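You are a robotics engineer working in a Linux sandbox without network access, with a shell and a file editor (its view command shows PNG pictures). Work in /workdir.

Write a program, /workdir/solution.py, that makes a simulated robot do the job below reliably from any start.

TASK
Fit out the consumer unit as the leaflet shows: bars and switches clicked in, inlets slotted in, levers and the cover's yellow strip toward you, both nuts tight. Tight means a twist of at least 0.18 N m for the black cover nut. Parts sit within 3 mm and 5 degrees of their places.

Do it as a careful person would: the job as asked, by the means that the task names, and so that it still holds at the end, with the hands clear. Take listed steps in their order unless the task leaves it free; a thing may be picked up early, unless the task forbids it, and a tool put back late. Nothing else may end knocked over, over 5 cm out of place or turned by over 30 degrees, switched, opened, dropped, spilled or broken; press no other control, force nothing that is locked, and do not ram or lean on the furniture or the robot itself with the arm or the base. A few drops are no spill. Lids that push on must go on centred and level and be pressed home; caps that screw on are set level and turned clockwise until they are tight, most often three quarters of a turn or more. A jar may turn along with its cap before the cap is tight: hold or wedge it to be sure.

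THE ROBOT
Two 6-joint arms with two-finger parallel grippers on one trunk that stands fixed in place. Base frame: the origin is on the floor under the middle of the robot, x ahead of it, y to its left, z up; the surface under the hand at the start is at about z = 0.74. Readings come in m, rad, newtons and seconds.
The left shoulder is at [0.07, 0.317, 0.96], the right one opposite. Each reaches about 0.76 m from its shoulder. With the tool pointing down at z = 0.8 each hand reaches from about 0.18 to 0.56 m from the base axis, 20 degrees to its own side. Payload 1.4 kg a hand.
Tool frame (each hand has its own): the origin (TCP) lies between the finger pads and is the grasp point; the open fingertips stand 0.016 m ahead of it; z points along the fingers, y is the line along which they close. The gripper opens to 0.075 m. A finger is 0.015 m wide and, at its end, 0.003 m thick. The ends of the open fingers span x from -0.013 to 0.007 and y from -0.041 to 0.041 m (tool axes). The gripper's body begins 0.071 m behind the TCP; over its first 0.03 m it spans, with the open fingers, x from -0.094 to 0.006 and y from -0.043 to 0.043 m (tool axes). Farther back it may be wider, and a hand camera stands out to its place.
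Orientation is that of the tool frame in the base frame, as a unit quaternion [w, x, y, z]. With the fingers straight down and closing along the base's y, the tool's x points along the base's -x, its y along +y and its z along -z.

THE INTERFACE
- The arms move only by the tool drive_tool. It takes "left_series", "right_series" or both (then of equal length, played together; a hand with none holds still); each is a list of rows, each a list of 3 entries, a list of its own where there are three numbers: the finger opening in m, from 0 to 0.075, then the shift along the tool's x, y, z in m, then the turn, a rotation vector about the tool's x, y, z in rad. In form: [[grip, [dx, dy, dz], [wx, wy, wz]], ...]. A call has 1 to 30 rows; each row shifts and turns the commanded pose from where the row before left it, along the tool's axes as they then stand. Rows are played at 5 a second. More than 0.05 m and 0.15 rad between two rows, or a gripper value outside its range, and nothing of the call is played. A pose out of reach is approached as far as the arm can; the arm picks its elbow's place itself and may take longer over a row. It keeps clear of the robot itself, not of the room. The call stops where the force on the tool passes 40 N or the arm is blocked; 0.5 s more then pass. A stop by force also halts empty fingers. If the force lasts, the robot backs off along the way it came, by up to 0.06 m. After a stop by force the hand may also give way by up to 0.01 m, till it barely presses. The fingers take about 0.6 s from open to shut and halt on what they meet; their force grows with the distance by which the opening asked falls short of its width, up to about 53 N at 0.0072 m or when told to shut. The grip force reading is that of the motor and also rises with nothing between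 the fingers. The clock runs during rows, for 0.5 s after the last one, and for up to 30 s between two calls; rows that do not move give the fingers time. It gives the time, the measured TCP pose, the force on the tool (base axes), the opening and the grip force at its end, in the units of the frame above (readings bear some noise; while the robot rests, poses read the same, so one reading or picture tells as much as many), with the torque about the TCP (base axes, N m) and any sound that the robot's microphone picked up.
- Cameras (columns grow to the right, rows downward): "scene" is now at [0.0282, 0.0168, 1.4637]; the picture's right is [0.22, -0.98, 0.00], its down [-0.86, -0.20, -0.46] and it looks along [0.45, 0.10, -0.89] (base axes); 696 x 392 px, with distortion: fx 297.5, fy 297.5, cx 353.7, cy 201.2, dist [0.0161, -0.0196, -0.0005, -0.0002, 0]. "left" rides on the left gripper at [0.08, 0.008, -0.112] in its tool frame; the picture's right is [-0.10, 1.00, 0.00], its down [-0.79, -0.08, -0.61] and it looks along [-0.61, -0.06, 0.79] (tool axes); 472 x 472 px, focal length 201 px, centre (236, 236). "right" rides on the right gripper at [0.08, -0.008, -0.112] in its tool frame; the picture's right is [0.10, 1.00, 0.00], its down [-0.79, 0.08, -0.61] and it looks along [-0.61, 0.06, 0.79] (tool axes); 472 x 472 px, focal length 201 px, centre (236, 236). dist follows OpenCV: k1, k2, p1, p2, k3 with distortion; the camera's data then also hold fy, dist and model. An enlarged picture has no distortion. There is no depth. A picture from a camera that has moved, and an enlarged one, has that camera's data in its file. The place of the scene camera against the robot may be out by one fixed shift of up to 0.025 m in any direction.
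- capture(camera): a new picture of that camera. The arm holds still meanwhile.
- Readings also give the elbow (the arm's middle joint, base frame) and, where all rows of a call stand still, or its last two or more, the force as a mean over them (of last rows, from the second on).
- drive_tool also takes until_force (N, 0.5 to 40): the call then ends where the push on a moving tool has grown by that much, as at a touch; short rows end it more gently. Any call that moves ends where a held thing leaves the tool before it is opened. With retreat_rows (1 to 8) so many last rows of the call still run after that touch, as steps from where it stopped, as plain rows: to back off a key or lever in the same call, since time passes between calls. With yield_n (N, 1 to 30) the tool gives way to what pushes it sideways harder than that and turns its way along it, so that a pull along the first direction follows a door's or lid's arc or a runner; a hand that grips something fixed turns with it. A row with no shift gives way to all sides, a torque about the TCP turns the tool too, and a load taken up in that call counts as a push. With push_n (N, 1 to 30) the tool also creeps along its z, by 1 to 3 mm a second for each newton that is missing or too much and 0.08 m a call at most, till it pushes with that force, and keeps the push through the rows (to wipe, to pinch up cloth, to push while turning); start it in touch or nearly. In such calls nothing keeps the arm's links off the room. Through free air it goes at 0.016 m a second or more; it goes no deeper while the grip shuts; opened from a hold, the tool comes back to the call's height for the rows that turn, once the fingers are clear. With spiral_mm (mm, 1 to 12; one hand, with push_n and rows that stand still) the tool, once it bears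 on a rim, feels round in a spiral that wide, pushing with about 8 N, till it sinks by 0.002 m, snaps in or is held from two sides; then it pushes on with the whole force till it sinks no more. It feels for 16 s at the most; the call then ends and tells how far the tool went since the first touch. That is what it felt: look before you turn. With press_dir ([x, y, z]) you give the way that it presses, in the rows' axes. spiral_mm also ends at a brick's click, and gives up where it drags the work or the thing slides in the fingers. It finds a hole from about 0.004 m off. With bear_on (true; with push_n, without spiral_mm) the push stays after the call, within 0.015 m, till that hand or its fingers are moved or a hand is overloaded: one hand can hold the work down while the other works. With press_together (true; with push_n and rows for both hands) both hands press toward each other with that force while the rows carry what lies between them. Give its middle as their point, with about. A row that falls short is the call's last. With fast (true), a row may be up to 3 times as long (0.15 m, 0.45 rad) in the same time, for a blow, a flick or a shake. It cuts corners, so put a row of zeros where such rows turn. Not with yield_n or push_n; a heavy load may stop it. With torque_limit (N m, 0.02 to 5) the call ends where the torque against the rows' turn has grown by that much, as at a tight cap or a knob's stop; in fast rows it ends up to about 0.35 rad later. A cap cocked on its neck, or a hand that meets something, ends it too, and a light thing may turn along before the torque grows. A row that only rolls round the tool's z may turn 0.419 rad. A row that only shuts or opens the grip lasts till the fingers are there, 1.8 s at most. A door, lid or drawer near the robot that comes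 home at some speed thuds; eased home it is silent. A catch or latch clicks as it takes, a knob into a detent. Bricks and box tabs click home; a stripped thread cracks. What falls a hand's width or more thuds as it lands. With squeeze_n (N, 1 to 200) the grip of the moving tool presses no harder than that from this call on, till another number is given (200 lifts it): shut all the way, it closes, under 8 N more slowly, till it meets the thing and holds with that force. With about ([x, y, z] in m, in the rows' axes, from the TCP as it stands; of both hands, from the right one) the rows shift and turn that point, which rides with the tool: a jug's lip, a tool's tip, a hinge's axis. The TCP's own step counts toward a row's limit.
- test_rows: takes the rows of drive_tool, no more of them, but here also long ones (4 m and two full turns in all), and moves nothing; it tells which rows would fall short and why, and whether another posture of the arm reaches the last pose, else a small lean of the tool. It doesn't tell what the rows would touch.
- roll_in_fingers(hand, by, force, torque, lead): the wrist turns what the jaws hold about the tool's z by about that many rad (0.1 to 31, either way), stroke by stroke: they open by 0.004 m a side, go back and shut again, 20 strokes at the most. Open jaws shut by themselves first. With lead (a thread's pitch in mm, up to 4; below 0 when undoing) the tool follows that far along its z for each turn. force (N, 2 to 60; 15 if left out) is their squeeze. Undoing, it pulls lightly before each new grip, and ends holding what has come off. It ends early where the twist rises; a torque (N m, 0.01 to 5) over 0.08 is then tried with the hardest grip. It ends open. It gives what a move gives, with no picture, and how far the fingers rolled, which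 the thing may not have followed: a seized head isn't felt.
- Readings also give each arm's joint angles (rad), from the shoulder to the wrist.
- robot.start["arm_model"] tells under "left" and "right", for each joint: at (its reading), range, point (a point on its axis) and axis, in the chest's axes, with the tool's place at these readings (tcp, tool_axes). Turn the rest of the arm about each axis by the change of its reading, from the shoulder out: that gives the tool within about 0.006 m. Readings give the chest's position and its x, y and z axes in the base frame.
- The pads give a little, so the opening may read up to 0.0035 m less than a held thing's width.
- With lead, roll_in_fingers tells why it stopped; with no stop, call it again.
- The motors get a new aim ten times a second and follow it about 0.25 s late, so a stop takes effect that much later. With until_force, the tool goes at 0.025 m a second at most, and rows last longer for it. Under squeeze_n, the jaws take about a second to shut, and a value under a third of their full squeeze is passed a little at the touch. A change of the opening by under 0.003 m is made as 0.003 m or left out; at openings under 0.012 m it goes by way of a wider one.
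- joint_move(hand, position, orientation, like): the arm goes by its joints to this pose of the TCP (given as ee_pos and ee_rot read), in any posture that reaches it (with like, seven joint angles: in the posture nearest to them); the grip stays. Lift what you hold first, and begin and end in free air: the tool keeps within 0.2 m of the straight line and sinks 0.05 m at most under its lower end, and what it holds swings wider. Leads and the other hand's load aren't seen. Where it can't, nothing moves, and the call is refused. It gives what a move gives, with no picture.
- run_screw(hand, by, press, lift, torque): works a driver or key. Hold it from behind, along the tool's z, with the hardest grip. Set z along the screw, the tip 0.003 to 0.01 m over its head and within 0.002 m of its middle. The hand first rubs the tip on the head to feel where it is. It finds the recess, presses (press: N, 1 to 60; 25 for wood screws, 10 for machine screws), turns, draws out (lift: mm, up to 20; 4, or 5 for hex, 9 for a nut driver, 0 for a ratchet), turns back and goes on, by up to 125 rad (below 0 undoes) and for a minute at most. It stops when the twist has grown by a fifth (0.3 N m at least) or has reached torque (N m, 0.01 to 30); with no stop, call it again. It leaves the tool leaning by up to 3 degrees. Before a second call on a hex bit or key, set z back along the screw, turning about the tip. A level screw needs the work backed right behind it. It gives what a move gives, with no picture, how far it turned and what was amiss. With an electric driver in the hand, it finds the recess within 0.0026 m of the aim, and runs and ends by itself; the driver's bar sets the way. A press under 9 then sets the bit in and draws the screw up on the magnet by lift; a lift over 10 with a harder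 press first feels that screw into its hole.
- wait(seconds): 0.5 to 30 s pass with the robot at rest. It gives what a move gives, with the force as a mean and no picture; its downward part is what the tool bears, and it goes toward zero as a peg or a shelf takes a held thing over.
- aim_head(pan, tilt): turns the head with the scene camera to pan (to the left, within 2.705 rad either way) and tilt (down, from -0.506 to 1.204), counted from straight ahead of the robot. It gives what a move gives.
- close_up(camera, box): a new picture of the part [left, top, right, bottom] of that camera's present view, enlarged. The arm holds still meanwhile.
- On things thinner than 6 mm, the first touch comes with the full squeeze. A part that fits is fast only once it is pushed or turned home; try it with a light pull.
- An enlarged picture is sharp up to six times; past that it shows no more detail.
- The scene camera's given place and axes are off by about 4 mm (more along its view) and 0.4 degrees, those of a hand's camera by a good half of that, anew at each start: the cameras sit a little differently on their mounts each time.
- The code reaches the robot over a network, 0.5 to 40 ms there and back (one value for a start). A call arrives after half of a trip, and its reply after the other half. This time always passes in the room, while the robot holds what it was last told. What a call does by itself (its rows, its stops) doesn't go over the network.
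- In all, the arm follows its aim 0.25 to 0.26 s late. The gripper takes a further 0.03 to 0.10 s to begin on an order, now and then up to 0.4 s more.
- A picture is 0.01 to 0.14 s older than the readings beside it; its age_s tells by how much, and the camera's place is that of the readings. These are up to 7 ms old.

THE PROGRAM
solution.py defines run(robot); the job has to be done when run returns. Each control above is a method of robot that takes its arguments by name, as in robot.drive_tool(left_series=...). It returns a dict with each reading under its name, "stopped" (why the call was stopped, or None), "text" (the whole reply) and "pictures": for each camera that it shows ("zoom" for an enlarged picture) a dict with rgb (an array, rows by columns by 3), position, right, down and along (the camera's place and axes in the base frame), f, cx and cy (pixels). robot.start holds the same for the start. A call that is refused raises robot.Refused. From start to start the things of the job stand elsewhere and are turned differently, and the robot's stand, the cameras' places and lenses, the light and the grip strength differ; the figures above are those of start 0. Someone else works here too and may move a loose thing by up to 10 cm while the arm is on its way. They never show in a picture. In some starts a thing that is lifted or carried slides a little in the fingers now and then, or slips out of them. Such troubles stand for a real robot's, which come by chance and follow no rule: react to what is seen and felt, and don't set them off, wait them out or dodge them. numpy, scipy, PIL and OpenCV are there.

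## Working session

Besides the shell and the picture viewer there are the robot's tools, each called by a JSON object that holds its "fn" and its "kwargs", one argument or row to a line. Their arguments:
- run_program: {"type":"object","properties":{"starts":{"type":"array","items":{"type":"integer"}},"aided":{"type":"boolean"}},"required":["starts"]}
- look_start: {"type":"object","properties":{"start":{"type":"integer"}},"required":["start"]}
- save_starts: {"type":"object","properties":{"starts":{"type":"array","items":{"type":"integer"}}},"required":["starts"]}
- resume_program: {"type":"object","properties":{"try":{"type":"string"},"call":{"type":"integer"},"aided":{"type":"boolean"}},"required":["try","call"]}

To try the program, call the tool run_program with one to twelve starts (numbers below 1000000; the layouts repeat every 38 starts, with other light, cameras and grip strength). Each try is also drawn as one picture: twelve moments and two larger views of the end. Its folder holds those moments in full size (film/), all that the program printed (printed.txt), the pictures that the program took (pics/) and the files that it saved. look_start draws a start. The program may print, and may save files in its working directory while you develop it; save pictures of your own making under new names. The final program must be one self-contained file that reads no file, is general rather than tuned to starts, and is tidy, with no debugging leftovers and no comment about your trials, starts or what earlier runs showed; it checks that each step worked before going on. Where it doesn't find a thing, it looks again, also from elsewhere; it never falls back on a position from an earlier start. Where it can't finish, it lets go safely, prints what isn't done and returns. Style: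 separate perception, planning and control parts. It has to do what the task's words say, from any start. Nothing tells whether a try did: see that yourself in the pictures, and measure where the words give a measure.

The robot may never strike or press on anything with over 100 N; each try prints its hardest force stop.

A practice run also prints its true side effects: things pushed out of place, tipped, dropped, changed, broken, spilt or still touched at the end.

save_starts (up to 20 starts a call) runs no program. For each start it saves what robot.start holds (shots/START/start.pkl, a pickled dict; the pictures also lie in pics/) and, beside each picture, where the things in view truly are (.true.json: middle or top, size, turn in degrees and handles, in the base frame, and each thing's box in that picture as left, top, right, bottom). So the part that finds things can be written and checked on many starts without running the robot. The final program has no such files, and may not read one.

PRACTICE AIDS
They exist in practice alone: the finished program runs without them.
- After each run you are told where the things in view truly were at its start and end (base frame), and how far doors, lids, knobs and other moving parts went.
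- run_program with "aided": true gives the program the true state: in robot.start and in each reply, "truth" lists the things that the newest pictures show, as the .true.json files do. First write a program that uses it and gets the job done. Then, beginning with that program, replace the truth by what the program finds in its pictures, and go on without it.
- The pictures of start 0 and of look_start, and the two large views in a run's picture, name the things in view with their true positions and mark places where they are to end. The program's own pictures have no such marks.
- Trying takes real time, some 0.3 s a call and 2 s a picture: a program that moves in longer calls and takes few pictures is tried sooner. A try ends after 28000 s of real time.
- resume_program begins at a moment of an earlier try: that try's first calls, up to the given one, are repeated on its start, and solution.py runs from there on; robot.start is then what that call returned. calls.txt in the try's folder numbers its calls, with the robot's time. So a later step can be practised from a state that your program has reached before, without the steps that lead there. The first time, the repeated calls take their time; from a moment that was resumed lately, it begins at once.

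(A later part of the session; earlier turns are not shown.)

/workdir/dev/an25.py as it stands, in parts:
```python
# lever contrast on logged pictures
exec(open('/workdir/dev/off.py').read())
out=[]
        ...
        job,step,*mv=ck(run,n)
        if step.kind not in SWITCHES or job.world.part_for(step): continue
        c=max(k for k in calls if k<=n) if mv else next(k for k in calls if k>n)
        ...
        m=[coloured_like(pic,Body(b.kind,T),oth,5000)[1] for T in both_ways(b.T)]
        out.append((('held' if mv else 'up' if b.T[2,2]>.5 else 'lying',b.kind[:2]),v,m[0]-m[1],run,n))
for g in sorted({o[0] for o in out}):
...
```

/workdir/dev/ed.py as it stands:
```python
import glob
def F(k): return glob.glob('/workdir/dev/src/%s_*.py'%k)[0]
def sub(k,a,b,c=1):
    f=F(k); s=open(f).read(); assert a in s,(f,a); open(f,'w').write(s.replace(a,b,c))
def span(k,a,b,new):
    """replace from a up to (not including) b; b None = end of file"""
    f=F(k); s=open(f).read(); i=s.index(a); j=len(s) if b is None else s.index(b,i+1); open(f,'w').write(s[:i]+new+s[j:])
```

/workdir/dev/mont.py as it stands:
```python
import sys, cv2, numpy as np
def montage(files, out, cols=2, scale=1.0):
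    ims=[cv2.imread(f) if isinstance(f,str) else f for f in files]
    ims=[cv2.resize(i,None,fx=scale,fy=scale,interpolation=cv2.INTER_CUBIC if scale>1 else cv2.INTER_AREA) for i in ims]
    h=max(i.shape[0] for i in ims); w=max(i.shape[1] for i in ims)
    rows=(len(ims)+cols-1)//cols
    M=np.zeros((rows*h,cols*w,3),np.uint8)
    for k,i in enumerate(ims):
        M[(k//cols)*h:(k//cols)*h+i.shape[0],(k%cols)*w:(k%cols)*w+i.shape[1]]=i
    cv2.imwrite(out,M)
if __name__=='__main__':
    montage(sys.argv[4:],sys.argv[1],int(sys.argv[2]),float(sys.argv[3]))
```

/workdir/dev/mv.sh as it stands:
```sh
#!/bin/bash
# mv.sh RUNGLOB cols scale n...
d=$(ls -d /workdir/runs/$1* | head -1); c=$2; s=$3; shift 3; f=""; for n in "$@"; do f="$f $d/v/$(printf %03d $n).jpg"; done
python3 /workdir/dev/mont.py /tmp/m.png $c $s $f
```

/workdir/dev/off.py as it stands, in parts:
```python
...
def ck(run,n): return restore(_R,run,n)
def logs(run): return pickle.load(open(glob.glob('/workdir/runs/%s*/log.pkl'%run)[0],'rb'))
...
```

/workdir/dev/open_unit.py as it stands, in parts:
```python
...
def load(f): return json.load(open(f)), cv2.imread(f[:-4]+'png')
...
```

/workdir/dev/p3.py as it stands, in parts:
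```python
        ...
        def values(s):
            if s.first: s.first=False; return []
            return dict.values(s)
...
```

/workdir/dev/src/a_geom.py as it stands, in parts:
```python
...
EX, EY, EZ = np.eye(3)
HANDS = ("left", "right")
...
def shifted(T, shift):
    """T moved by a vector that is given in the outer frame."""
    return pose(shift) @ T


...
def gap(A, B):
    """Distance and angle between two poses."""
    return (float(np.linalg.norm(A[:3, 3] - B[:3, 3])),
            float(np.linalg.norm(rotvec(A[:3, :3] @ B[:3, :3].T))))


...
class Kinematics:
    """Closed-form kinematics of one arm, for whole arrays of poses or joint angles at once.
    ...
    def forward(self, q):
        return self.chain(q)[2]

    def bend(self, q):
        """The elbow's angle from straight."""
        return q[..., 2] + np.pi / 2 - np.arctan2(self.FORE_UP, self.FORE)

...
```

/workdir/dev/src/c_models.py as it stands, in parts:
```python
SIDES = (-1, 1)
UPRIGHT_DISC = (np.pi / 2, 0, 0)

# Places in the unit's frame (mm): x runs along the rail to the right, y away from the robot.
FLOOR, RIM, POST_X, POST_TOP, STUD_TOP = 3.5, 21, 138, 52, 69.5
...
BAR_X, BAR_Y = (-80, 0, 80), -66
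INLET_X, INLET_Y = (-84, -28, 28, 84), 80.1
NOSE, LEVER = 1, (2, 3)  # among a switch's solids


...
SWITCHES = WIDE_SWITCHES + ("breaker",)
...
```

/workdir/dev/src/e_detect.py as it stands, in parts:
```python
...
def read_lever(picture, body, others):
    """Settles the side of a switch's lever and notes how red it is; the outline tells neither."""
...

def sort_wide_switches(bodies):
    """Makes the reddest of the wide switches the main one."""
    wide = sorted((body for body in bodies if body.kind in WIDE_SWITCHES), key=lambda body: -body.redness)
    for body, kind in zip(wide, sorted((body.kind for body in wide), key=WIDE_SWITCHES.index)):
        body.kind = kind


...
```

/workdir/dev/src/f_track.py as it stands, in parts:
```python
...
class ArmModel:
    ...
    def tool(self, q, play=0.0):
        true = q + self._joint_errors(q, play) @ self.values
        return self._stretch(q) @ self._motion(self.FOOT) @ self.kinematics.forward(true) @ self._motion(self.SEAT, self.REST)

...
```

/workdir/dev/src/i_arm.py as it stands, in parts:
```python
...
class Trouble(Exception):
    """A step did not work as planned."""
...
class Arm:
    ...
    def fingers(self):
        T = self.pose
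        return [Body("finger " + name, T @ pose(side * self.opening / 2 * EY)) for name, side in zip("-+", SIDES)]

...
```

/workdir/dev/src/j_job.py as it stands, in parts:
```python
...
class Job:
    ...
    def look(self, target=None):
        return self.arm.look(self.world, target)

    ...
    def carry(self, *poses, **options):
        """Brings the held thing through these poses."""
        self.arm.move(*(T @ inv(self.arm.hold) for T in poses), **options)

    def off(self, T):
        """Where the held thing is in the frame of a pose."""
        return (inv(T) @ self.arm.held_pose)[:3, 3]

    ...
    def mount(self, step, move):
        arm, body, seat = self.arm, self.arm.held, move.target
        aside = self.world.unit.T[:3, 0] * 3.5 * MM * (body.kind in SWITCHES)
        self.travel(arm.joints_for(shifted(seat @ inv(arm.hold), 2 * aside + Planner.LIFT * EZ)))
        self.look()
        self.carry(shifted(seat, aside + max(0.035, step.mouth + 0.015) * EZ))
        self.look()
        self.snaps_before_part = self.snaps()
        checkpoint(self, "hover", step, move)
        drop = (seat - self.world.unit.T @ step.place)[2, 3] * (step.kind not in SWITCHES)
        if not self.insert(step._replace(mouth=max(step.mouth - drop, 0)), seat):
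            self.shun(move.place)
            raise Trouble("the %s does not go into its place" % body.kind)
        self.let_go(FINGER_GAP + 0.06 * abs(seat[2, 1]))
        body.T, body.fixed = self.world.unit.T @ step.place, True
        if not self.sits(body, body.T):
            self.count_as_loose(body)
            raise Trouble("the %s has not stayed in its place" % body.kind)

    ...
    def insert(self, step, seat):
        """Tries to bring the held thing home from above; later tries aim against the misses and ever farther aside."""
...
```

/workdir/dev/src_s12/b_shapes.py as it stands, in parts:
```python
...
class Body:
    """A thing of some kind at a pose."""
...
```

```bash
cd /workdir/dev && grep -n "redness" src/*.py && cat > /tmp/e.py <<'EOF'
import sys; sys.path.insert(0,'/workdir/dev')
from ed import *
sub('j','''        self.carry(shifted(seat, aside + max(0.035, step.mouth + 0.015) * EZ))
        self.look()
''','''        self.carry(shifted(seat, aside + max(0.035, step.mouth + 0.015) * EZ))
        picture = self.look().picture
        if body.kind in SWITCHES and not lever_as_due(picture, Body(body.kind, arm.held_pose), arm.fingers()):
            raise Trouble("the held switch's lever has the wrong side or colour")
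''')
sub('e','''def sort_wide''','''def lever_as_due(picture, body, others):
    """Whether a switch that is in plain view has its lever on the due side and in the due colour."""
    T = body.T
    read_lever(picture, body, others)
    return gap(body.T, T)[1] < 1 and body.redness * (1 if body.kind == "main switch" else -1) > -1


def sort_wide''')
sub('c','''INLET_X, INLET_Y = (-84, -28, 28, 84), 80.1
NOSE, LEVER = 1, (2, 3)  # among a switch's solids
''','''INLET_X, INLET_Y = (-84, -28, 28, 84), 80.1
''')
sub('c','''UPRIGHT_DISC = (np.pi / 2, 0, 0)
''','''UPRIGHT_DISC = (np.pi / 2, 0, 0)
NOSE, LEVER = 1, (2, 3)  # their numbers among a switch's solids
''')
EOF
python3 /tmp/e.py; python3 - <<'EOF'
s=open('/workdir/dev/an25.py').read()
s=s.replace("        out.append(","        if mv:\n            t=Body(b.kind,b.T); ok=lever_as_due(pic,t,fing); RR[b.kind].append(t.redness)\n            if not ok: print('NOT DUE',run,n)\n        out.append(").replace("out=[]","out=[]; RR=collections.defaultdict(list)").replace("if step.kind not in SWITCHES or","if not mv or step.kind not in SWITCHES or")
s+="\nfor k,v in RR.items(): print(k,min(v),max(v))\n"
open('/workdir/dev/an26.py','w').write(s)
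EOF
python3 an26.py; cd ../runs; for s in 110 81 86; do echo == $s; grep -B9 -A3 TROUBLE 049_start$s/log.txt | grep -v CK | cut -c1-170; done
```

```text
src/b_shapes.py:104:        self.redness = 0.0  # of a wide switch: how much more red than blue was seen on it
src/e_detect.py:117:    body.redness += match[0].max() - match[-1].max()
src/e_detect.py:122:    wide = sorted((body for body in bodies if body.kind in WIDE_SWITCHES), key=lambda body: -body.redness)
NOT DUE 049_start81 779
('held', 'br') 180 unseen 0 -1.25 0.78 1.28 1.53
('held', 'le') 60 unseen 0 0.69 0.75 1.14 1.44
('held', 'ma') 30 unseen 0 0.76 1.07 1.36 1.64
('held', 'br') -1.25 -5.02 049_start81 779
main switch 2.5956112437559753 22.736462098651963
leakage switch -24.774002492366442 -1.8738976172937925
breaker 0.0 0.0
== 110
  90   look #15 l (0.87,608)  corr [-0.7  1.9 -0.0] 0.2
  90   found [('leakage switch', array([203.1, 395.2, 757.9]), array([1.0, 0.0, 0.0]), (0.77, np.float64(0.83)))] #16
  92 earth bar (part 1) call 47 earth bar [305.6 142.8 746.5] left 3.71 set down tilt 10 60.00 skew 0 lean 0
  96   look #17 l (0.88,733)  corr [-0.5 -0.1 -0.0] 0.1
 100   look #18 l (0.55,399)  corr [-0.0  0.1  0.6] 0.1
 100   at [ 1.8  0.3 -9.8 -0.1 -0.0  0.0]
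 101   look #19 l (0.55,398)  corr [ 0.5 -0.2  0.9] 0.1
 101   at [ 1.7  0.4 -9.8 -0.1  0.1  0.0]
 103 TROUBLE the fingers did not get round the earth bar
 114   review earth bar 0.03 168
 115   found [('earth bar', array([323.1, 198.5, 746.5]), array([0.0, 1.0, 0.0]), (0.83, np.float64(0.86)))] #20
--
 597   look #106 l (0.77,601)  corr [-1.3 -0.5  0.1] 0.1 held (0.71,63)
 597   seen [-1.1 -0.4 22.8  0.1 -0.4  0.4] bend 0.84
 599   look #107 l (0.82,686)  corr [0.5 0.4 0.4] 0.1 held (0.67,79)
 603   hover [-1.3 -2.0  1.7  0.4 -0.2 -0.1]
 604   hover [-1.8 -1.6  4.6  0.6 -0.4  0.0]
 606   hover [-2.0 -6.1 -9.7 -0.7  0.6 -0.3]
 611   look #108 l (0.77,603)  corr [-0.6 -0.2  0.4] 0.1 held (0.68,62)
 611   seen [-1.2 -1.1 22.1 -0.2  0.1  0.3] bend 0.83
 613   look #109 l (0.80,687)  corr [-1.1  0.1 -0.7] 0.1 held (0.65,87)
 613 TROUBLE the inlet does not go into its place
 622   look #110 l (0.90,523)  corr [-0.7 -0.2  0.1] 0.1 held (0.65,77)
 626   down [ 1.0 -0.6  1.0 -0.1 -0.2  0.1] w 0.20
 628   look #111 l (0.93,563)  corr [-1.0 -0.4 -0.2] 0.1
== 81
1157   sits 0.91 0.30
1157   latches lacking 0
1158 breaker (part 16) call 700 breaker [634.2  52.2 776.5] left 2.67 set down tilt 50 44.20 skew 0 lean 0
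1167   look #191 l (0.76,564)  corr [1.0 0.7 0.5] 0.1
1170   look #192 l (0.79,530)  corr [-1.0  0.3  0.1] 0.1
1170   at [ 0.9 -0.6 -1.3  0.1  0.1 -0.0]
1175    !! 712 drive_tool stopped in row 7 (left hand): the held thing left the tool; the commanded pose is now the measured one []
1175 TROUBLE the left arm fell short: stopped in row 7 (left hand): the held thing left the tool; the commanded pose is now the measured one
1188   found [('breaker', array([658.1,  11.6, 748.9]), array([-1.0,  0.0,  0.0]), (0.93, np.float64(0.94)))] #193
1190 breaker (part 16) call 728 breaker [658.1  11.6 748.9] left 5.30 drag tilt 52 23.20 skew 0 lean 0
--
1359   look #221 l (0.74,563)  corr [-0.7 -0.5  0.9] 0.1 held (0.64,160)
1359   seen [ 1.1  0.1  5.1  0.1 -0.5 -0.0] bend 1.06
1361   seat [ 0.2  0.7  0.2 -0.0  0.0 -0.0]
1364   look #222 l (0.78,856)  corr [ 0.2 -0.1 -0.1] 0.1
1364   sits 0.75 0.25
1364 stroke left 13 tilt 20
1368   look #223 l (0.74,552)  corr [2.2 0.0 2.0] 0.3
1372   look #224 l (0.71,592) R corr [4.8 3.1 3.3] 0.3
1375 TROUBLE the fingers did not close on the nut
1387   found [] #225
1388 stroke left 13 tilt 20
== 86
 312   look #54 l (0.90,629)  corr [ 0.2 -0.0 -0.2] 0.1
 312   at [ 0.7 -0.6 -0.4  0.4  0.3 -0.3]
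 316   look #55 l (0.87,906)  corr [-0.4  0.3 -0.1] 0.1 held (0.92,150)
 316   hold [-0.2  1.4 -0.2  4.4 -0.3 -9.6] 60.70 w 0.51
 321   look #56 l (0.83,999)  corr [ 0.0  0.9 -0.7] 0.1 held (0.84,155)
 325   down [ 0.1 -2.0  2.1 -0.4 -0.0  0.1] w 0.56
 328   look #57 l (0.74,1121)  corr [-0.0 -0.4  0.5] 0.1
 328   rests (0.27,172)
 328   found [] #58
 328 TROUBLE the neutral bar is not where it should be
 344   found [('neutral bar', array([343.7,  45.8, 746.5]), array([0.0, 1.0, 0.0]), (0.89, np.float64(0.89)))] #59
 345 neutral bar (part 3) call 213 neutral bar [343.7  45.8 746.5] right 3.34 set down tilt 35 60.00 skew 11 lean 0
--
1250   seen [-0.5  0.4  8.4  0.2  0.5 -0.1] bend 0.76
1252   seat [ 0.6  0.6 -0.4  0.3 -0.0  0.1]
1256   look #213 r (0.91,641)  corr [ 0.7 -0.4  0.7] 0.3
1256   sits 0.94 0.31
1256 nut (part 18) call 786 nut [390.3 310.8 753.2] left 1.17 final tilt 10 24.00 skew 0 lean 0
1268   look #214 l (0.01,131)  corr [0.0 0.0 0.0] 0.0
1269   wood nut 0.91 456.70
1269 TROUBLE a nut is no longer where it was
1281   found [('nut', array([323.7, 248.2, 753.2]), array([0.0, 0.0, 1.0]), (0.83, np.float64(0.79)))] #215
1281 nut (part 18) call 809 nut [323.7 248.2 753.2] left 1.17 final tilt 10 24.00 skew 0 lean 0
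```

```bash
cd /workdir/dev && ./mv.sh 049_start110 3 0.5 17 18 19 && cp /tmp/m.png /tmp/m1.png && ./mv.sh 049_start81 3 0.5 222 223 224 && python3 -c "
import cv2,numpy as np; cv2.imwrite('/tmp/m.png',np.vstack([cv2.imread('/tmp/m1.png'),cv2.imread('/tmp/m.png')]))"; awk '/part 7/{f=1} f{print} /part 8/{if(f) exit}' ../runs/049_start110/log.txt | grep -v CK | cut -c1-150
```

```text
 513 inlet (part 7) call 321 inlet [616.4  15.6 758.0] left 2.78 final tilt 35 14.80 skew 0 lean 0
 517   look #93 l (0.80,542)  corr [0.6 1.9 0.1] 0.2
 520   look #94 l (0.81,466)  corr [-0.3  0.6  0.8] 0.1
 520   at [ 2.3 -0.2 -0.3 -0.0  0.3  0.1]
 525   look #95 l (0.76,511)  corr [-0.1  1.2 -0.8] 0.2 held (0.61,90)
 525   hold [ 1.1  0.0  0.3  0.2 -0.7  0.3] 13.00 w 0.20
 530   look #96 l (0.87,827)  corr [-0.8  0.7  0.6] 0.1 held (0.67,91)
 532   look #97 l (0.81,696)  corr [-0.6  0.0 -0.4] 0.1 held (0.64,84)
 535   hover [-5.3 -7.1 -2.0  0.1 -0.1 -0.2]
 536   hover [-5.3 -8.6 -3.4 -0.1  0.0 -0.2]
 538   hover [-3.9 -5.3  1.3  0.6 -0.5  0.1]
 543   look #98 l (0.75,658)  corr [-1.0 -0.4 -0.1] 0.1 held (0.61,82)
 543   seen [ 4.0  2.0 24.3  1.0 -0.5 -0.6] bend 0.76
 546   look #99 l (0.82,669)  corr [-0.1  0.1  0.4] 0.0 held (0.64,79)
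 549   hover [-3.2 -7.4 -8.5 -0.7  0.2 -0.5]
 550   hover [-3.2 -6.0 -1.2 -0.1  0.0 -0.1]
 552   hover [-2.9 -5.1 -2.1  0.1  0.1 -0.2]
 557   look #100 l (0.76,611)  corr [-1.1 -0.5 -0.2] 0.1 held (0.66,64)
 557   seen [-1.3 -0.7 21.7 -0.0 -0.4 -0.2] bend 0.81
 559   refit 0.60 0.60 False [-2.9  0.1  1.8 -0.2  6.2 -0.3]
 559   look #101 l (0.81,700)  corr [ 0.1  0.7 -0.1] 0.1 held (0.60,78)
 562   hover [-2.5 -3.3 -2.4  0.2 -0.1 -0.0]
 564   hover [-1.8 -2.7  0.1  0.4 -0.4  0.1]
 565   hover [-2.7 -7.2 -9.8 -0.7  0.6 -0.4]
 570   look #102 l (0.77,607)  corr [-0.6 -0.1  0.8] 0.2 held (0.67,63)
 570   seen [-1.2 -1.1 21.8  0.1  0.3  0.1] bend 0.82
 573   look #103 l (0.82,680)  corr [ 0.1  0.6 -0.4] 0.0 held (0.63,80)
 576   hover [-2.6 -5.4 -3.1 -0.1  0.1 -0.1]
 577   hover [-2.2 -2.3  4.1  0.8 -0.5  0.1]
 579   hover [-2.9 -7.1 -5.3 -0.5  0.3 -0.4]
 584   look #104 l (0.76,602)  corr [-1.2 -0.6  0.2] 0.1 held (0.70,63)
 584   seen [-1.2 -1.0 22.0  0.0 -0.1  0.2] bend 0.83
 586   look #105 l (0.81,695)  corr [0.1 0.3 0.3] 0.1 held (0.65,79)
 589   hover [-1.9 -2.6 -1.1  0.2  0.1 -0.2]
 590   hover [-2.0 -2.9  1.3  0.1 -0.1 -0.2]
 592   hover [-0.8 -1.3  1.6  0.4 -0.3 -0.1]
 597   look #106 l (0.77,601)  corr [-1.3 -0.5  0.1] 0.1 held (0.71,63)
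 597   seen [-1.1 -0.4 22.8  0.1 -0.4  0.4] bend 0.84
 599   look #107 l (0.82,686)  corr [0.5 0.4 0.4] 0.1 held (0.67,79)
 603   hover [-1.3 -2.0  1.7  0.4 -0.2 -0.1]
 604   hover [-1.8 -1.6  4.6  0.6 -0.4  0.0]
 606   hover [-2.0 -6.1 -9.7 -0.7  0.6 -0.3]
 611   look #108 l (0.77,603)  corr [-0.6 -0.2  0.4] 0.1 held (0.68,62)
 611   seen [-1.2 -1.1 22.1 -0.2  0.1  0.3] bend 0.83
 613   look #109 l (0.80,687)  corr [-1.1  0.1 -0.7] 0.1 held (0.65,87)
 613 TROUBLE the inlet does not go into its place
 622   look #110 l (0.90,523)  corr [-0.7 -0.2  0.1] 0.1 held (0.65,77)
 626   down [ 1.0 -0.6  1.0 -0.1 -0.2  0.1] w 0.20
 628   look #111 l (0.93,563)  corr [-1.0 -0.4 -0.2] 0.1
 628   rests (0.89,113)
 641   found [] #112
 641 inlet (part 7) call 400 inlet [ 325.3 -122.1  758.0] left 2.24 final tilt 30 44.00 skew 0 lean 0
 649   look #113 l (0.80,272)  corr [-0.4  0.1  0.6] 0.0
 652   look #114 l (0.87,216)  corr [-0.9  0.1  0.3] 0.0
 652   at [ 1.0 -1.2  1.9  0.4  0.0 -0.1]
 657   look #115 l (0.84,267)  corr [-0.1  0.0  0.1] 0.0 held (0.84,133)
 657   hold [-3.2 -0.1 -1.2 -0.2  0.2  0.2] 43.00 w 0.20
 665   look #116 l (0.82,763)  corr [ 1.1  0.2 -0.1] 0.1 held (0.83,134)
 667   look #117 l (0.83,748)  corr [ 0.4 -0.2  0.3] 0.1 held (0.84,133)
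 669   hover [ 1.9  0.7 -0.9  0.1 -0.1  0.0]
 670   hover [ 0.3 -0.7  0.6 -0.0 -0.1  0.0]
 676   look #118 l (0.79,691)  corr [0.6 0.7 0.3] 0.1 held (0.80,123)
 676   seen [-0.4 -1.9 14.3  0.3  0.1 -0.4] bend 0.87
 677   seat [-1.6 -1.2 -0.9 -0.3  0.3 -0.2]
 681   look #119 l (0.82,721)  corr [ 1.1  1.7 -0.0] 0.2
 681   sits 0.87 0.30
 683 main switch (part 8) call 425 main switch [629.8 449.1 757.9] left 2.65 set down tilt 30 44.20 skew 0 lean 0
```

View /tmp/m.png

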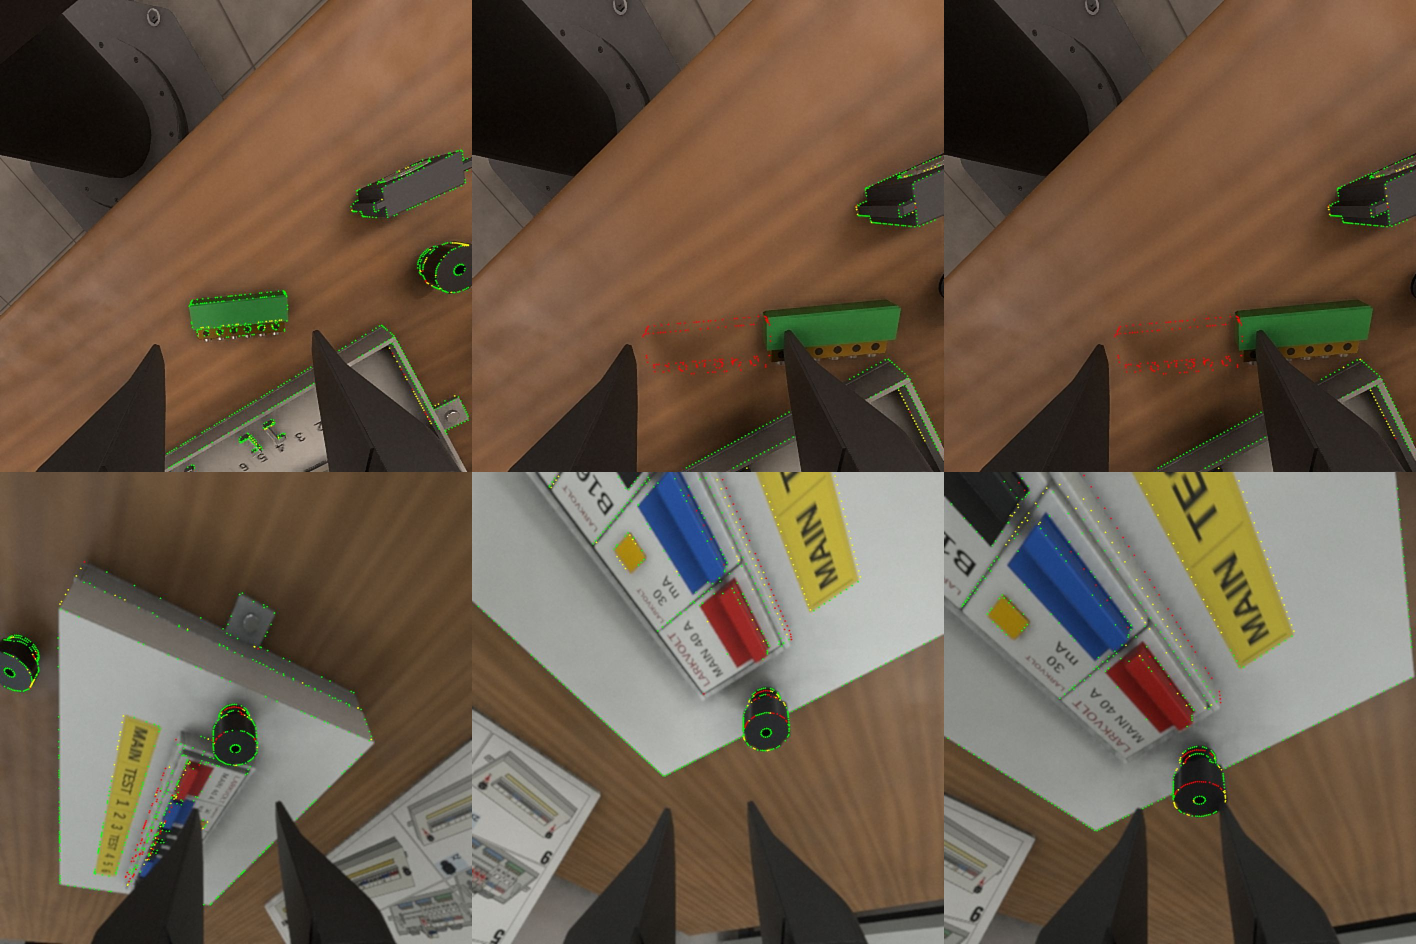

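```bash
cd /workdir/dev && cat > an27.py <<'EOF'
exec(open('/workdir/dev/off.py').read())
run=sys.argv[1]; h=sys.argv[2]; kind=sys.argv[3]; a,b=map(int,sys.argv[4:6])
job=ck(run,max(int(x[:-4]) for x in os.listdir(glob.glob('/workdir/runs/%s*'%run)[0]+'/ck')))[0]
arm=job.arms[h]; K=arm.kinematics; m=arm.model
print(m.values[:12]*1e3,m.values[42:]*1e3)
F=[l for l in logs(run) if l[0]=='follow' and l[1]==h and str(l[9])==kind and K.bend(l[3])<.9]
np.set_printoptions(formatter={'float':lambda x:'%5.0f'%x})
for l in F[a:b]:
    _,h,r0,r1,q,cmd,lead,n,touch=l[:9]
    print('bend %.2f->%.2f got %.2f cmd %.2f'%tuple(K.bend(x) for x in (r0,r1,q,cmd)),'dq',(q-r1)*1e3,'cmd-q',(cmd-q)*1e3,'read err',(K.forward(q)-K.forward(r1))[:3,3]*1e3,'true',(m.tool(q)-m.tool(r1))[:3,3]*1e3,n,'T'*touch)
EOF
python3 an27.py 049_start110 left inlet -45 -1
```

```text
[ 35.7 -15.0  -2.1  -4.4  -9.6  -0.6   3.0   0.3  10.6  67.4  11.4  13.1] [-17.9   3.6   1.4   4.4   6.8  19.2  -2.4  -2.3   1.9  -1.2   5.4   2.5]
bend 0.99->0.68 got 0.69 cmd 0.67 dq [    2    -4     6    -0    -0     0] cmd-q [   -6    20   -20    15     8    -2] read err [   -1     1     0] true [   -1     1     1] 11 
bend 1.79->0.77 got 0.78 cmd 0.75 dq [   -3    -6     9    -5    -5     8] cmd-q [    7    22   -22    16     3    -5] read err [   -1    -2     1] true [   -1    -2     1] 16 
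bend 0.78->0.81 got 0.81 cmd 0.82 dq [    2     1    -1     1    -7     4] cmd-q [    4    16     7   -12    12    -8] read err [   -0    -0    -0] true [   -0    -0    -0] 5 
bend 0.81->0.04 got 0.12 cmd 0.02 dq [   -1   -38    87   -40    -1    -1] cmd-q [   -1    56  -100    51     6    -3] read err [   -3     1    -3] true [   -1    -0    -2] 12 
bend 0.12->0.21 got 0.20 cmd 0.20 dq [   -0     6   -11     4    -0    -1] cmd-q [    5    11    -4     6     4    -2] read err [    0    -0    -0] true [    0    -0    -0] 5 
bend 0.20->0.87 got 0.87 cmd 0.87 dq [   -1    -4     2    -1     4    -2] cmd-q [    6   -21     5   -10   -11     3] read err [    0     0     1] true [    0     0     1] 20 T
bend 0.87->0.89 got 0.89 cmd 0.89 dq [   -1    -6     7    -6     3    -4] cmd-q [    6    21    -1    -6   -10     6] read err [   -0    -0     1] true [    0    -0     1] 6 T
bend 0.73->0.62 got 0.62 cmd 0.60 dq [    0    -1     2    -2    -1    -0] cmd-q [    2    18   -17    11    -3     2] read err [    0    -0     0] true [    0    -0     0] 11 
bend 0.62->0.71 got 0.70 cmd 0.69 dq [   -2     3    -7     5     1    -1] cmd-q [    8    14    -8     4   -10     2] read err [   -0    -1    -0] true [   -1    -1    -0] 18 
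bend 0.70->0.74 got 0.74 cmd 0.72 dq [    1    -2     5     2    -1     3] cmd-q [    4    19   -19     7     6    -2] read err [   -1     1    -1] true [   -1     1    -1] 7 
bend 0.74->-0.01 got 0.12 cmd -0.03 dq [    1   -65   130   -65    -1     0] cmd-q [   -6    83  -144    75     6    -5] read err [   -0     1     1] true [    2    -0     1] 11 
bend 0.12->-0.01 got 0.07 cmd -0.03 dq [    2   -38    81   -39    -2     2] cmd-q [   -6    57   -95    47     7    -6] read err [   -1     1    -1] true [    1     0    -0] 5 
bend 0.07->-0.01 got 0.06 cmd -0.03 dq [    1   -42    74   -46    -1    -1] cmd-q [   -3    60   -89    54     6    -3] read err [    2    -1     4] true [    4    -2     4] 5 
bend 0.06->0.78 got 0.76 cmd 0.79 dq [   -1    -9   -18     8    -4    -6] cmd-q [    7   -16    24   -20    -5     8] read err [    4    -3    10] true [    3    -3    10] 20 T
bend 0.76->0.74 got 0.75 cmd 0.73 dq [    1    -4     6    -5    -0     1] cmd-q [    5    23   -21    14    -5    -6] read err [    0     0     1] true [    0     0     1] 6 
bend 0.75->-0.01 got 0.10 cmd -0.03 dq [    1   -42   112   -55    -5     3] cmd-q [   -5    62  -126    64    10    -8] read err [   -3     1    -7] true [   -1    -0    -6] 12 
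bend 0.10->-0.01 got 0.13 cmd -0.03 dq [   -0   -71   144   -69    -1    -3] cmd-q [   -4    89  -159    78     6    -2] read err [   -2     1     0] true [    0    -1     1] 6 
bend 0.13->-0.01 got 0.13 cmd -0.03 dq [    2   -70   146   -74     1    -1] cmd-q [   -2    88  -161    82     4     3] read err [   -1     2    -1] true [    2    -0    -0] 5 
bend 0.13->0.82 got 0.81 cmd 0.83 dq [    2    -9   -13    18    -3    -3] cmd-q [    4   -15    18   -30    -5     4] read err [    1     0     8] true [    1     0     8] 19 T
bend 0.81->0.76 got 0.76 cmd 0.74 dq [    1    -2     5    -4    -3    -3] cmd-q [   -5    19   -22    12     8    -1] read err [   -1     0    -0] true [   -0     0    -0] 6 
bend 0.76->-0.01 got 0.10 cmd -0.03 dq [    1   -52   111   -62    -0    -0] cmd-q [   -6    70  -127    69     6     1] read err [    1     0    -1] true [    2    -1    -1] 11 
bend 0.10->-0.01 got 0.05 cmd -0.03 dq [    1   -33    63   -40    -0    -2] cmd-q [   -6    51   -79    48     3     3] read err [    2    -0     2] true [    3    -1     2] 5 
bend 0.05->-0.01 got 0.16 cmd -0.03 dq [    0   -71   177   -87    -0    -0] cmd-q [   -2    89  -193    96     3     1] read err [   -4     2    -9] true [   -1     0    -8] 5 
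bend 0.16->0.83 got 0.82 cmd 0.84 dq [    0    -7   -15    21     1    -0] cmd-q [    5   -18    21   -33    -9     1] read err [    1     0     7] true [    1     0     7] 18 T
bend 0.82->0.77 got 0.77 cmd 0.76 dq [    1    -0    -3    -4     1    -3] cmd-q [    5    17   -14    12    -9     4] read err [    2    -0     2] true [    2    -0     1] 6 
bend 0.77->-0.01 got 0.10 cmd -0.03 dq [   -0   -51   111   -57    -0    -2] cmd-q [   -4    69  -127    66     6     3] read err [   -1     0    -2] true [    1    -1    -1] 12 
bend 0.10->-0.01 got 0.05 cmd -0.03 dq [    1   -39    60   -37     1    -2] cmd-q [   -1    56   -76    46     0     3] read err [    3    -0     6] true [    4    -1     6] 5 
bend 0.05->-0.01 got 0.09 cmd -0.03 dq [    1   -41    98   -45    -2     1] cmd-q [   -0    60  -114    54    -5     0] read err [   -2     2    -4] true [   -1     1    -4] 5 
bend 0.09->0.83 got 0.83 cmd 0.83 dq [    2   -17     2    13     3    -5] cmd-q [    4    -7     4   -24   -11     6] read err [   -0     1     8] true [   -0     1     8] 18 T
bend 0.83->0.78 got 0.77 cmd 0.76 dq [   -2     6    -8    -0     1    -3] cmd-q [   -3    11    -9     9    -9     4] read err [    1    -1    -1] true [    1    -1    -1] 6 
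bend 0.77->-0.01 got 0.10 cmd -0.03 dq [   -0   -53   109   -55     1     1] cmd-q [   -4    71  -124    64     5    -0] read err [   -1     0    -0] true [    1    -1     0] 11 
bend 0.10->-0.01 got 0.10 cmd -0.03 dq [    2   -60   114   -55     0     2] cmd-q [   -4    77  -130    63    -8    -6] read err [   -0     2     2] true [    2     0     2] 5 
bend 0.10->-0.01 got 0.11 cmd -0.03 dq [   -2   -64   123   -67    -0    -0] cmd-q [    1    82  -139    75    -2    -4] read err [   -0    -1     2] true [    2    -3     2] 5 
bend 0.11->0.85 got 0.84 cmd 0.86 dq [    3   -12    -9    14    -4    -8] cmd-q [    3   -12    15   -26    -5     9] read err [    1     0     9] true [    1     0     8] 19 T
bend 0.84->0.79 got 0.78 cmd 0.77 dq [    0     3   -10     5     1     0] cmd-q [   -4    15    -6     3     4     1] read err [    1    -0     1] true [    1    -0     1] 6 
bend 0.78->-0.01 got 0.11 cmd -0.03 dq [   -1   -63   119   -63     1    -0] cmd-q [   -3    82  -134    71     5     2] read err [    0    -1     3] true [    2    -2     3] 11 
bend 0.11->-0.01 got 0.05 cmd -0.03 dq [    2   -39    60   -33     1    -0] cmd-q [   -2    60   -75    41    -1     1] read err [    2     0     6] true [    3    -1     6] 5 
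bend 0.05->-0.01 got 0.09 cmd -0.03 dq [   -0   -34   102   -49     1    -0] cmd-q [    0    57  -117    57    -4     1] read err [   -3     1    -9] true [   -2     0    -8] 5 
bend 0.09->0.85 got 0.83 cmd 0.85 dq [    2    -8   -17    29     1    -5] cmd-q [    3   -16    22   -40    -9     6] read err [    0     1     8] true [    0     2     8] 18 T
bend 0.83->0.79 got 0.79 cmd 0.78 dq [   -0     7    -2     2    -1    -4] cmd-q [    1    13   -14     6    -7     6] read err [   -1    -0    -3] true [   -1     0    -3] 6 
bend 0.79->0.61 got 0.60 cmd 0.59 dq [   -0     3    -4     2    -3    -1] cmd-q [   -4    16   -12     6    -5     2] read err [   -0    -1    -0] true [   -0    -1    -0] 11 
bend 0.83->0.71 got 0.71 cmd 0.70 dq [    1     3    -5     2    -2     1] cmd-q [    3    14    -9     6    -2    -0] read err [    0    -0    -0] true [    0    -0    -0] 11 
bend 0.71->0.77 got 0.76 cmd 0.75 dq [    0     2    -8     9    -3    -2] cmd-q [    4    16    -6    -0    10    -1] read err [   -0    -0     1] true [   -0    -0     1] 32 
bend 0.76->0.84 got 0.84 cmd 0.84 dq [   -1     3     4    -2     3    -2] cmd-q [    5    15     3    -9    -8     1] read err [   -1     1    -3] true [   -1     1    -3] 5 
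```

```bash
cd /workdir/dev && python3 an27.py 049_start81 left None 0 400 | awk 'NR==1 || /T$/{c++} c<=2' | tail -12;  python3 an27.py 049_start81 left None 0 1 | head -1; awk '/stroke left/{f=1} f{print; n++} n>22{exit}' ../runs/049_start81/log.txt | cut -c1-160; grep -B1 "  bend " ../runs/049_start81/log.txt | grep -v "^--" | grep -v seen | paste - - | grep " l (" | cut -c1-220
```

```text
bend 0.61->0.72 got 0.71 cmd 0.71 dq [   -0    -3    -6     6    -2    -1] cmd-q [    3    20    -5     3    -6     5] read err [    1    -0     3] true [    1    -0     3] 11 
bend 0.71->0.73 got 0.74 cmd 0.71 dq [   -0    -5    11    -9    -1     1] cmd-q [    2    24   -21    17    10     3] read err [   -0    -0    -0] true [   -0    -0    -0] 5 
bend 1.45->0.80 got 0.81 cmd 0.79 dq [    2    -1    12    -8    -6     4] cmd-q [   -5    17   -23    16    13    -0] read err [   -1     0    -3] true [   -1     0    -3] 12 
bend 0.81->0.85 got 0.85 cmd 0.86 dq [   -1    -2     1    -1    -5     3] cmd-q [   -3    17     7   -11    14    -6] read err [    0    -1     1] true [    0    -1     1] 9 
bend 0.85->0.86 got 0.85 cmd 0.87 dq [    1     1    -7    -2    -7     3] cmd-q [   -4   -26    15   -10    15    -7] read err [    2    -1     2] true [    2    -1     2] 3 
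bend 1.53->0.87 got 0.86 cmd 0.88 dq [   -4     2    -8     9     6    -9] cmd-q [    1    14    18   -20   -11    12] read err [   -1    -2     0] true [   -1    -2     0] 37 
bend 0.91->0.88 got 0.89 cmd 0.87 dq [    4    -1     5    -4    -3     1] cmd-q [   -7    18   -16    11    10    -5] read err [    0     2    -0] true [    0     2    -0] 3 T
bend 0.93->0.06 got 0.17 cmd 0.04 dq [    5   -59   119   -83     4     7] cmd-q [   -7    75  -131    94     4   -10] read err [    5     1     1] true [    8     2     2] 25 
bend 0.17->0.65 got 0.62 cmd 0.64 dq [   -0   -13   -31    12     0     2] cmd-q [   -3    29    19    -0    -8    -5] read err [    5    -4    15] true [    5    -4    14] 13 
bend 0.61->-0.01 got 0.09 cmd -0.02 dq [    3   -48    91   -81     1     2] cmd-q [    1    64  -102    93     6     1] read err [    8    -3     4] true [   10    -2     4] 13 
bend 1.53->0.26 got 0.24 cmd 0.25 dq [    5     9   -18   -54     1    11] cmd-q [   -8     7     8    64     7   -14] read err [   14    -6     2] true [   14    -6     0] 34 
bend 0.24->0.66 got 0.66 cmd 0.65 dq [   -2    -2     5     4    -4    -0] cmd-q [   -1    18   -14     6    -4    -3] read err [   -3    -0    -0] true [   -2    -0     0] 12 
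[ 36.9  -6.3  -4.5   2.0 -25.6  10.6   0.8  11.6  12.9  67.0 -35.4 -58.8] [-13.6  -4.7   3.8  -6.2  17.5   3.8  -7.0  -1.4  -1.9   2.5  10.9  -1.0]
1364 stroke left 13 tilt 20
1368   look #223 l (0.74,552)  corr [2.2 0.0 2.0] 0.3
1372   look #224 l (0.71,592) R corr [4.8 3.1 3.3] 0.3
1375 TROUBLE the fingers did not close on the nut
1387   found [] #225
1387   CK 858 move
1388 stroke left 13 tilt 20
1394   look #226 l (0.76,587)  corr [ 3.0 -0.4  1.5] 0.2
1396   look #227 l (0.67,608)  corr [2.4 1.6 1.1] 0.1
1407   twist False 12 h 4.79 [-1.4 -1.7  1.2  0.8 -0.7 -0.2] [-6.7  3.7  0.3] 0.10 23.50
1413   look #228 l (0.68,622) R corr [4.2 1.7 1.6] 0.3
1425   twist False 12 h 4.54 [-3.8 -1.5  0.2  0.5 -1.4 -0.2] [-6.4  2.1  0.2] 0.05 23.50
1432   look #229 l (0.68,624) R corr [4.5 1.7 2.2] 0.2
1436    !! 878 drive_tool stopped in row 3 (left hand): the torque grew by the amount asked; the commanded pose is now the measured one []
1436   twist True 0 h 4.27 [-1.2 -0.2 -2.4  2.3 -0.3  4.3] [-2.7  2.1 -3.6] -0.03 23.50
1438   look #230 l (0.67,619)  corr [2.3 0.8 0.8] 0.1
1441    !! 883 drive_tool stopped in row 4 (left hand): the torque grew by the amount asked; the commanded pose is now the measured one []
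1441   twist True 0 h 4.21 [-0.2  0.2 -1.3  2.0 -0.2  4.3] [-5.4  5.0 -2.1] -0.03 23.50
1444   look #231 l (0.67,622)  corr [2.6 0.8 1.4] 0.1
1456   twist False 12 h 4.13 [-2.8 -0.7  0.0  0.6 -0.8 -0.3] [-6.7  2.9  1.0] 0.02 23.50
1461   look #232 l (0.66,617)  corr [3.0 1.7 1.6] 0.1
1465    !! 894 drive_tool stopped in row 3 (left hand): the torque grew by the amount asked; the commanded pose is now the measured one []
1465   twist True 0 h 3.69 [-0.3  0.0 -1.3  2.9 -0.1  6.4] [-6.8  7.8 -2.2] -0.02 23.50
  74   look #10 l (0.82,1772)  corr [-3.9 -7.7 -4.3] 5.8	  74   bend 1.69 46.18 [0.0 0.0 0.0 0.0 0.0 0.0 0.0 0.0 0.0 0.0 0.0 0.0]
  78   look #11 l (0.84,1499)  corr [-13.4  -2.6  -3.1] 1.4	  78   bend 0.31 15.40 [-12.2   0.2   1.3   0.2   4.9   0.4  -8.1   0.2   0.9   0.1   3.3   0.3]
  82   look #12 l (0.85,1225)  corr [-1.0 -1.2  3.1] 0.4	  82   bend 0.60 7.12 [-14.8   1.0   1.0   0.7   5.5   1.4  -4.6   0.4  -0.5   0.7   6.6  -0.6]
  86   look #13 l (0.83,824)  corr [ 5.6  2.2 -1.9] 0.9	  86   bend 1.45 5.24 [-19.1  -2.1  -0.1  -0.1   7.3  -0.9  -2.4  -0.4  -0.6   0.2   4.8   3.4]
  90   look #14 l (0.79,1008)  corr [1.4 0.2 0.1] 0.1	  90   bend 1.85 3.94 [-20.6  -2.0  -0.3   0.2   7.2  -1.2  -0.5  -0.3  -0.5   0.2   4.0   3.8]
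  94   look #15 l (0.82,1755)  corr [-1.4 -0.4  0.1] 0.2	  94   bend 1.64 3.25 [-20.1  -2.0   0.1   0.2   7.2  -2.6   0.1  -0.0  -0.2   0.2   3.8   4.4]
  97   look #16 l (0.84,1477)  corr [-0.0 -0.0  1.0] 0.1	  97   bend 0.58 2.71 [-20.1  -1.9   0.4   0.5   6.9  -2.0   0.2   0.1  -0.8   0.2   5.4   3.7]
```

```bash
cd /workdir/dev && cat > an28.py <<'EOF'
# free-air follows that fell short in a joint: where were the joints?
exec(open('/workdir/dev/off.py').read())
d0=pickle.load(open('/workdir/shots/0/start.pkl','rb'))
KIN={h:Kinematics(h,d0['arm_model'][h],np.array(d0['chest position'])) for h in HANDS}
print(KIN['left'].low.round(3).tolist(),KIN['left'].high.round(3).tolist())
R=pickle.load(open('/workdir/data/resid.pkl','rb'))
R['049_start81','left']=R['045_start81','left']
np.set_printoptions(formatter={'float':lambda x:'%5.0f'%x})
for (n,h),(r,v) in R.items():
    if int(n[:3])<41: continue
    K=KIN[h]; c=0
    for l in logs(n):
        if l[0]=='follow' and l[1]==h and not l[8]:
            _,_,r0,r1,q,cmd=l[:6]; d=q-r1; e=np.array([d[0],d[1:4].sum(),d[4],d[5]])
            room=np.minimum(r1-K.low,K.high-r1)
            if np.abs(e).max()>0.025 and room.min()<0.2 and c<3:
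                c+=1; print(n,h[0],'b%.2f'%K.bend(r1),'room j%d %.3f'%(room.argmin(),room.min()),'q %.2f'%r1[room.argmin()],'dq',d*1e3,'off',v[9:12]*1e3,l[9])
EOF
python3 an28.py
```

```text
[-3.019, -1.536, -1.536, -1.536, -1.536, -2.059] [2.583, 2.059, 1.484, 1.536, 1.536, 2.059]
044_start71 r b-0.01 room j2 0.199 q -1.34 dq [    0   -34   134   -62     1    -2] off [   -5    31    58] None
049_start81 l b-0.01 room j3 0.020 q 1.52 dq [    3   -48    91   -81     1     2] off [   67   -36   -59] None
049_start81 l b0.26 room j3 0.040 q 1.50 dq [    5     9   -18   -54     1    11] off [   67   -36   -59] None
```

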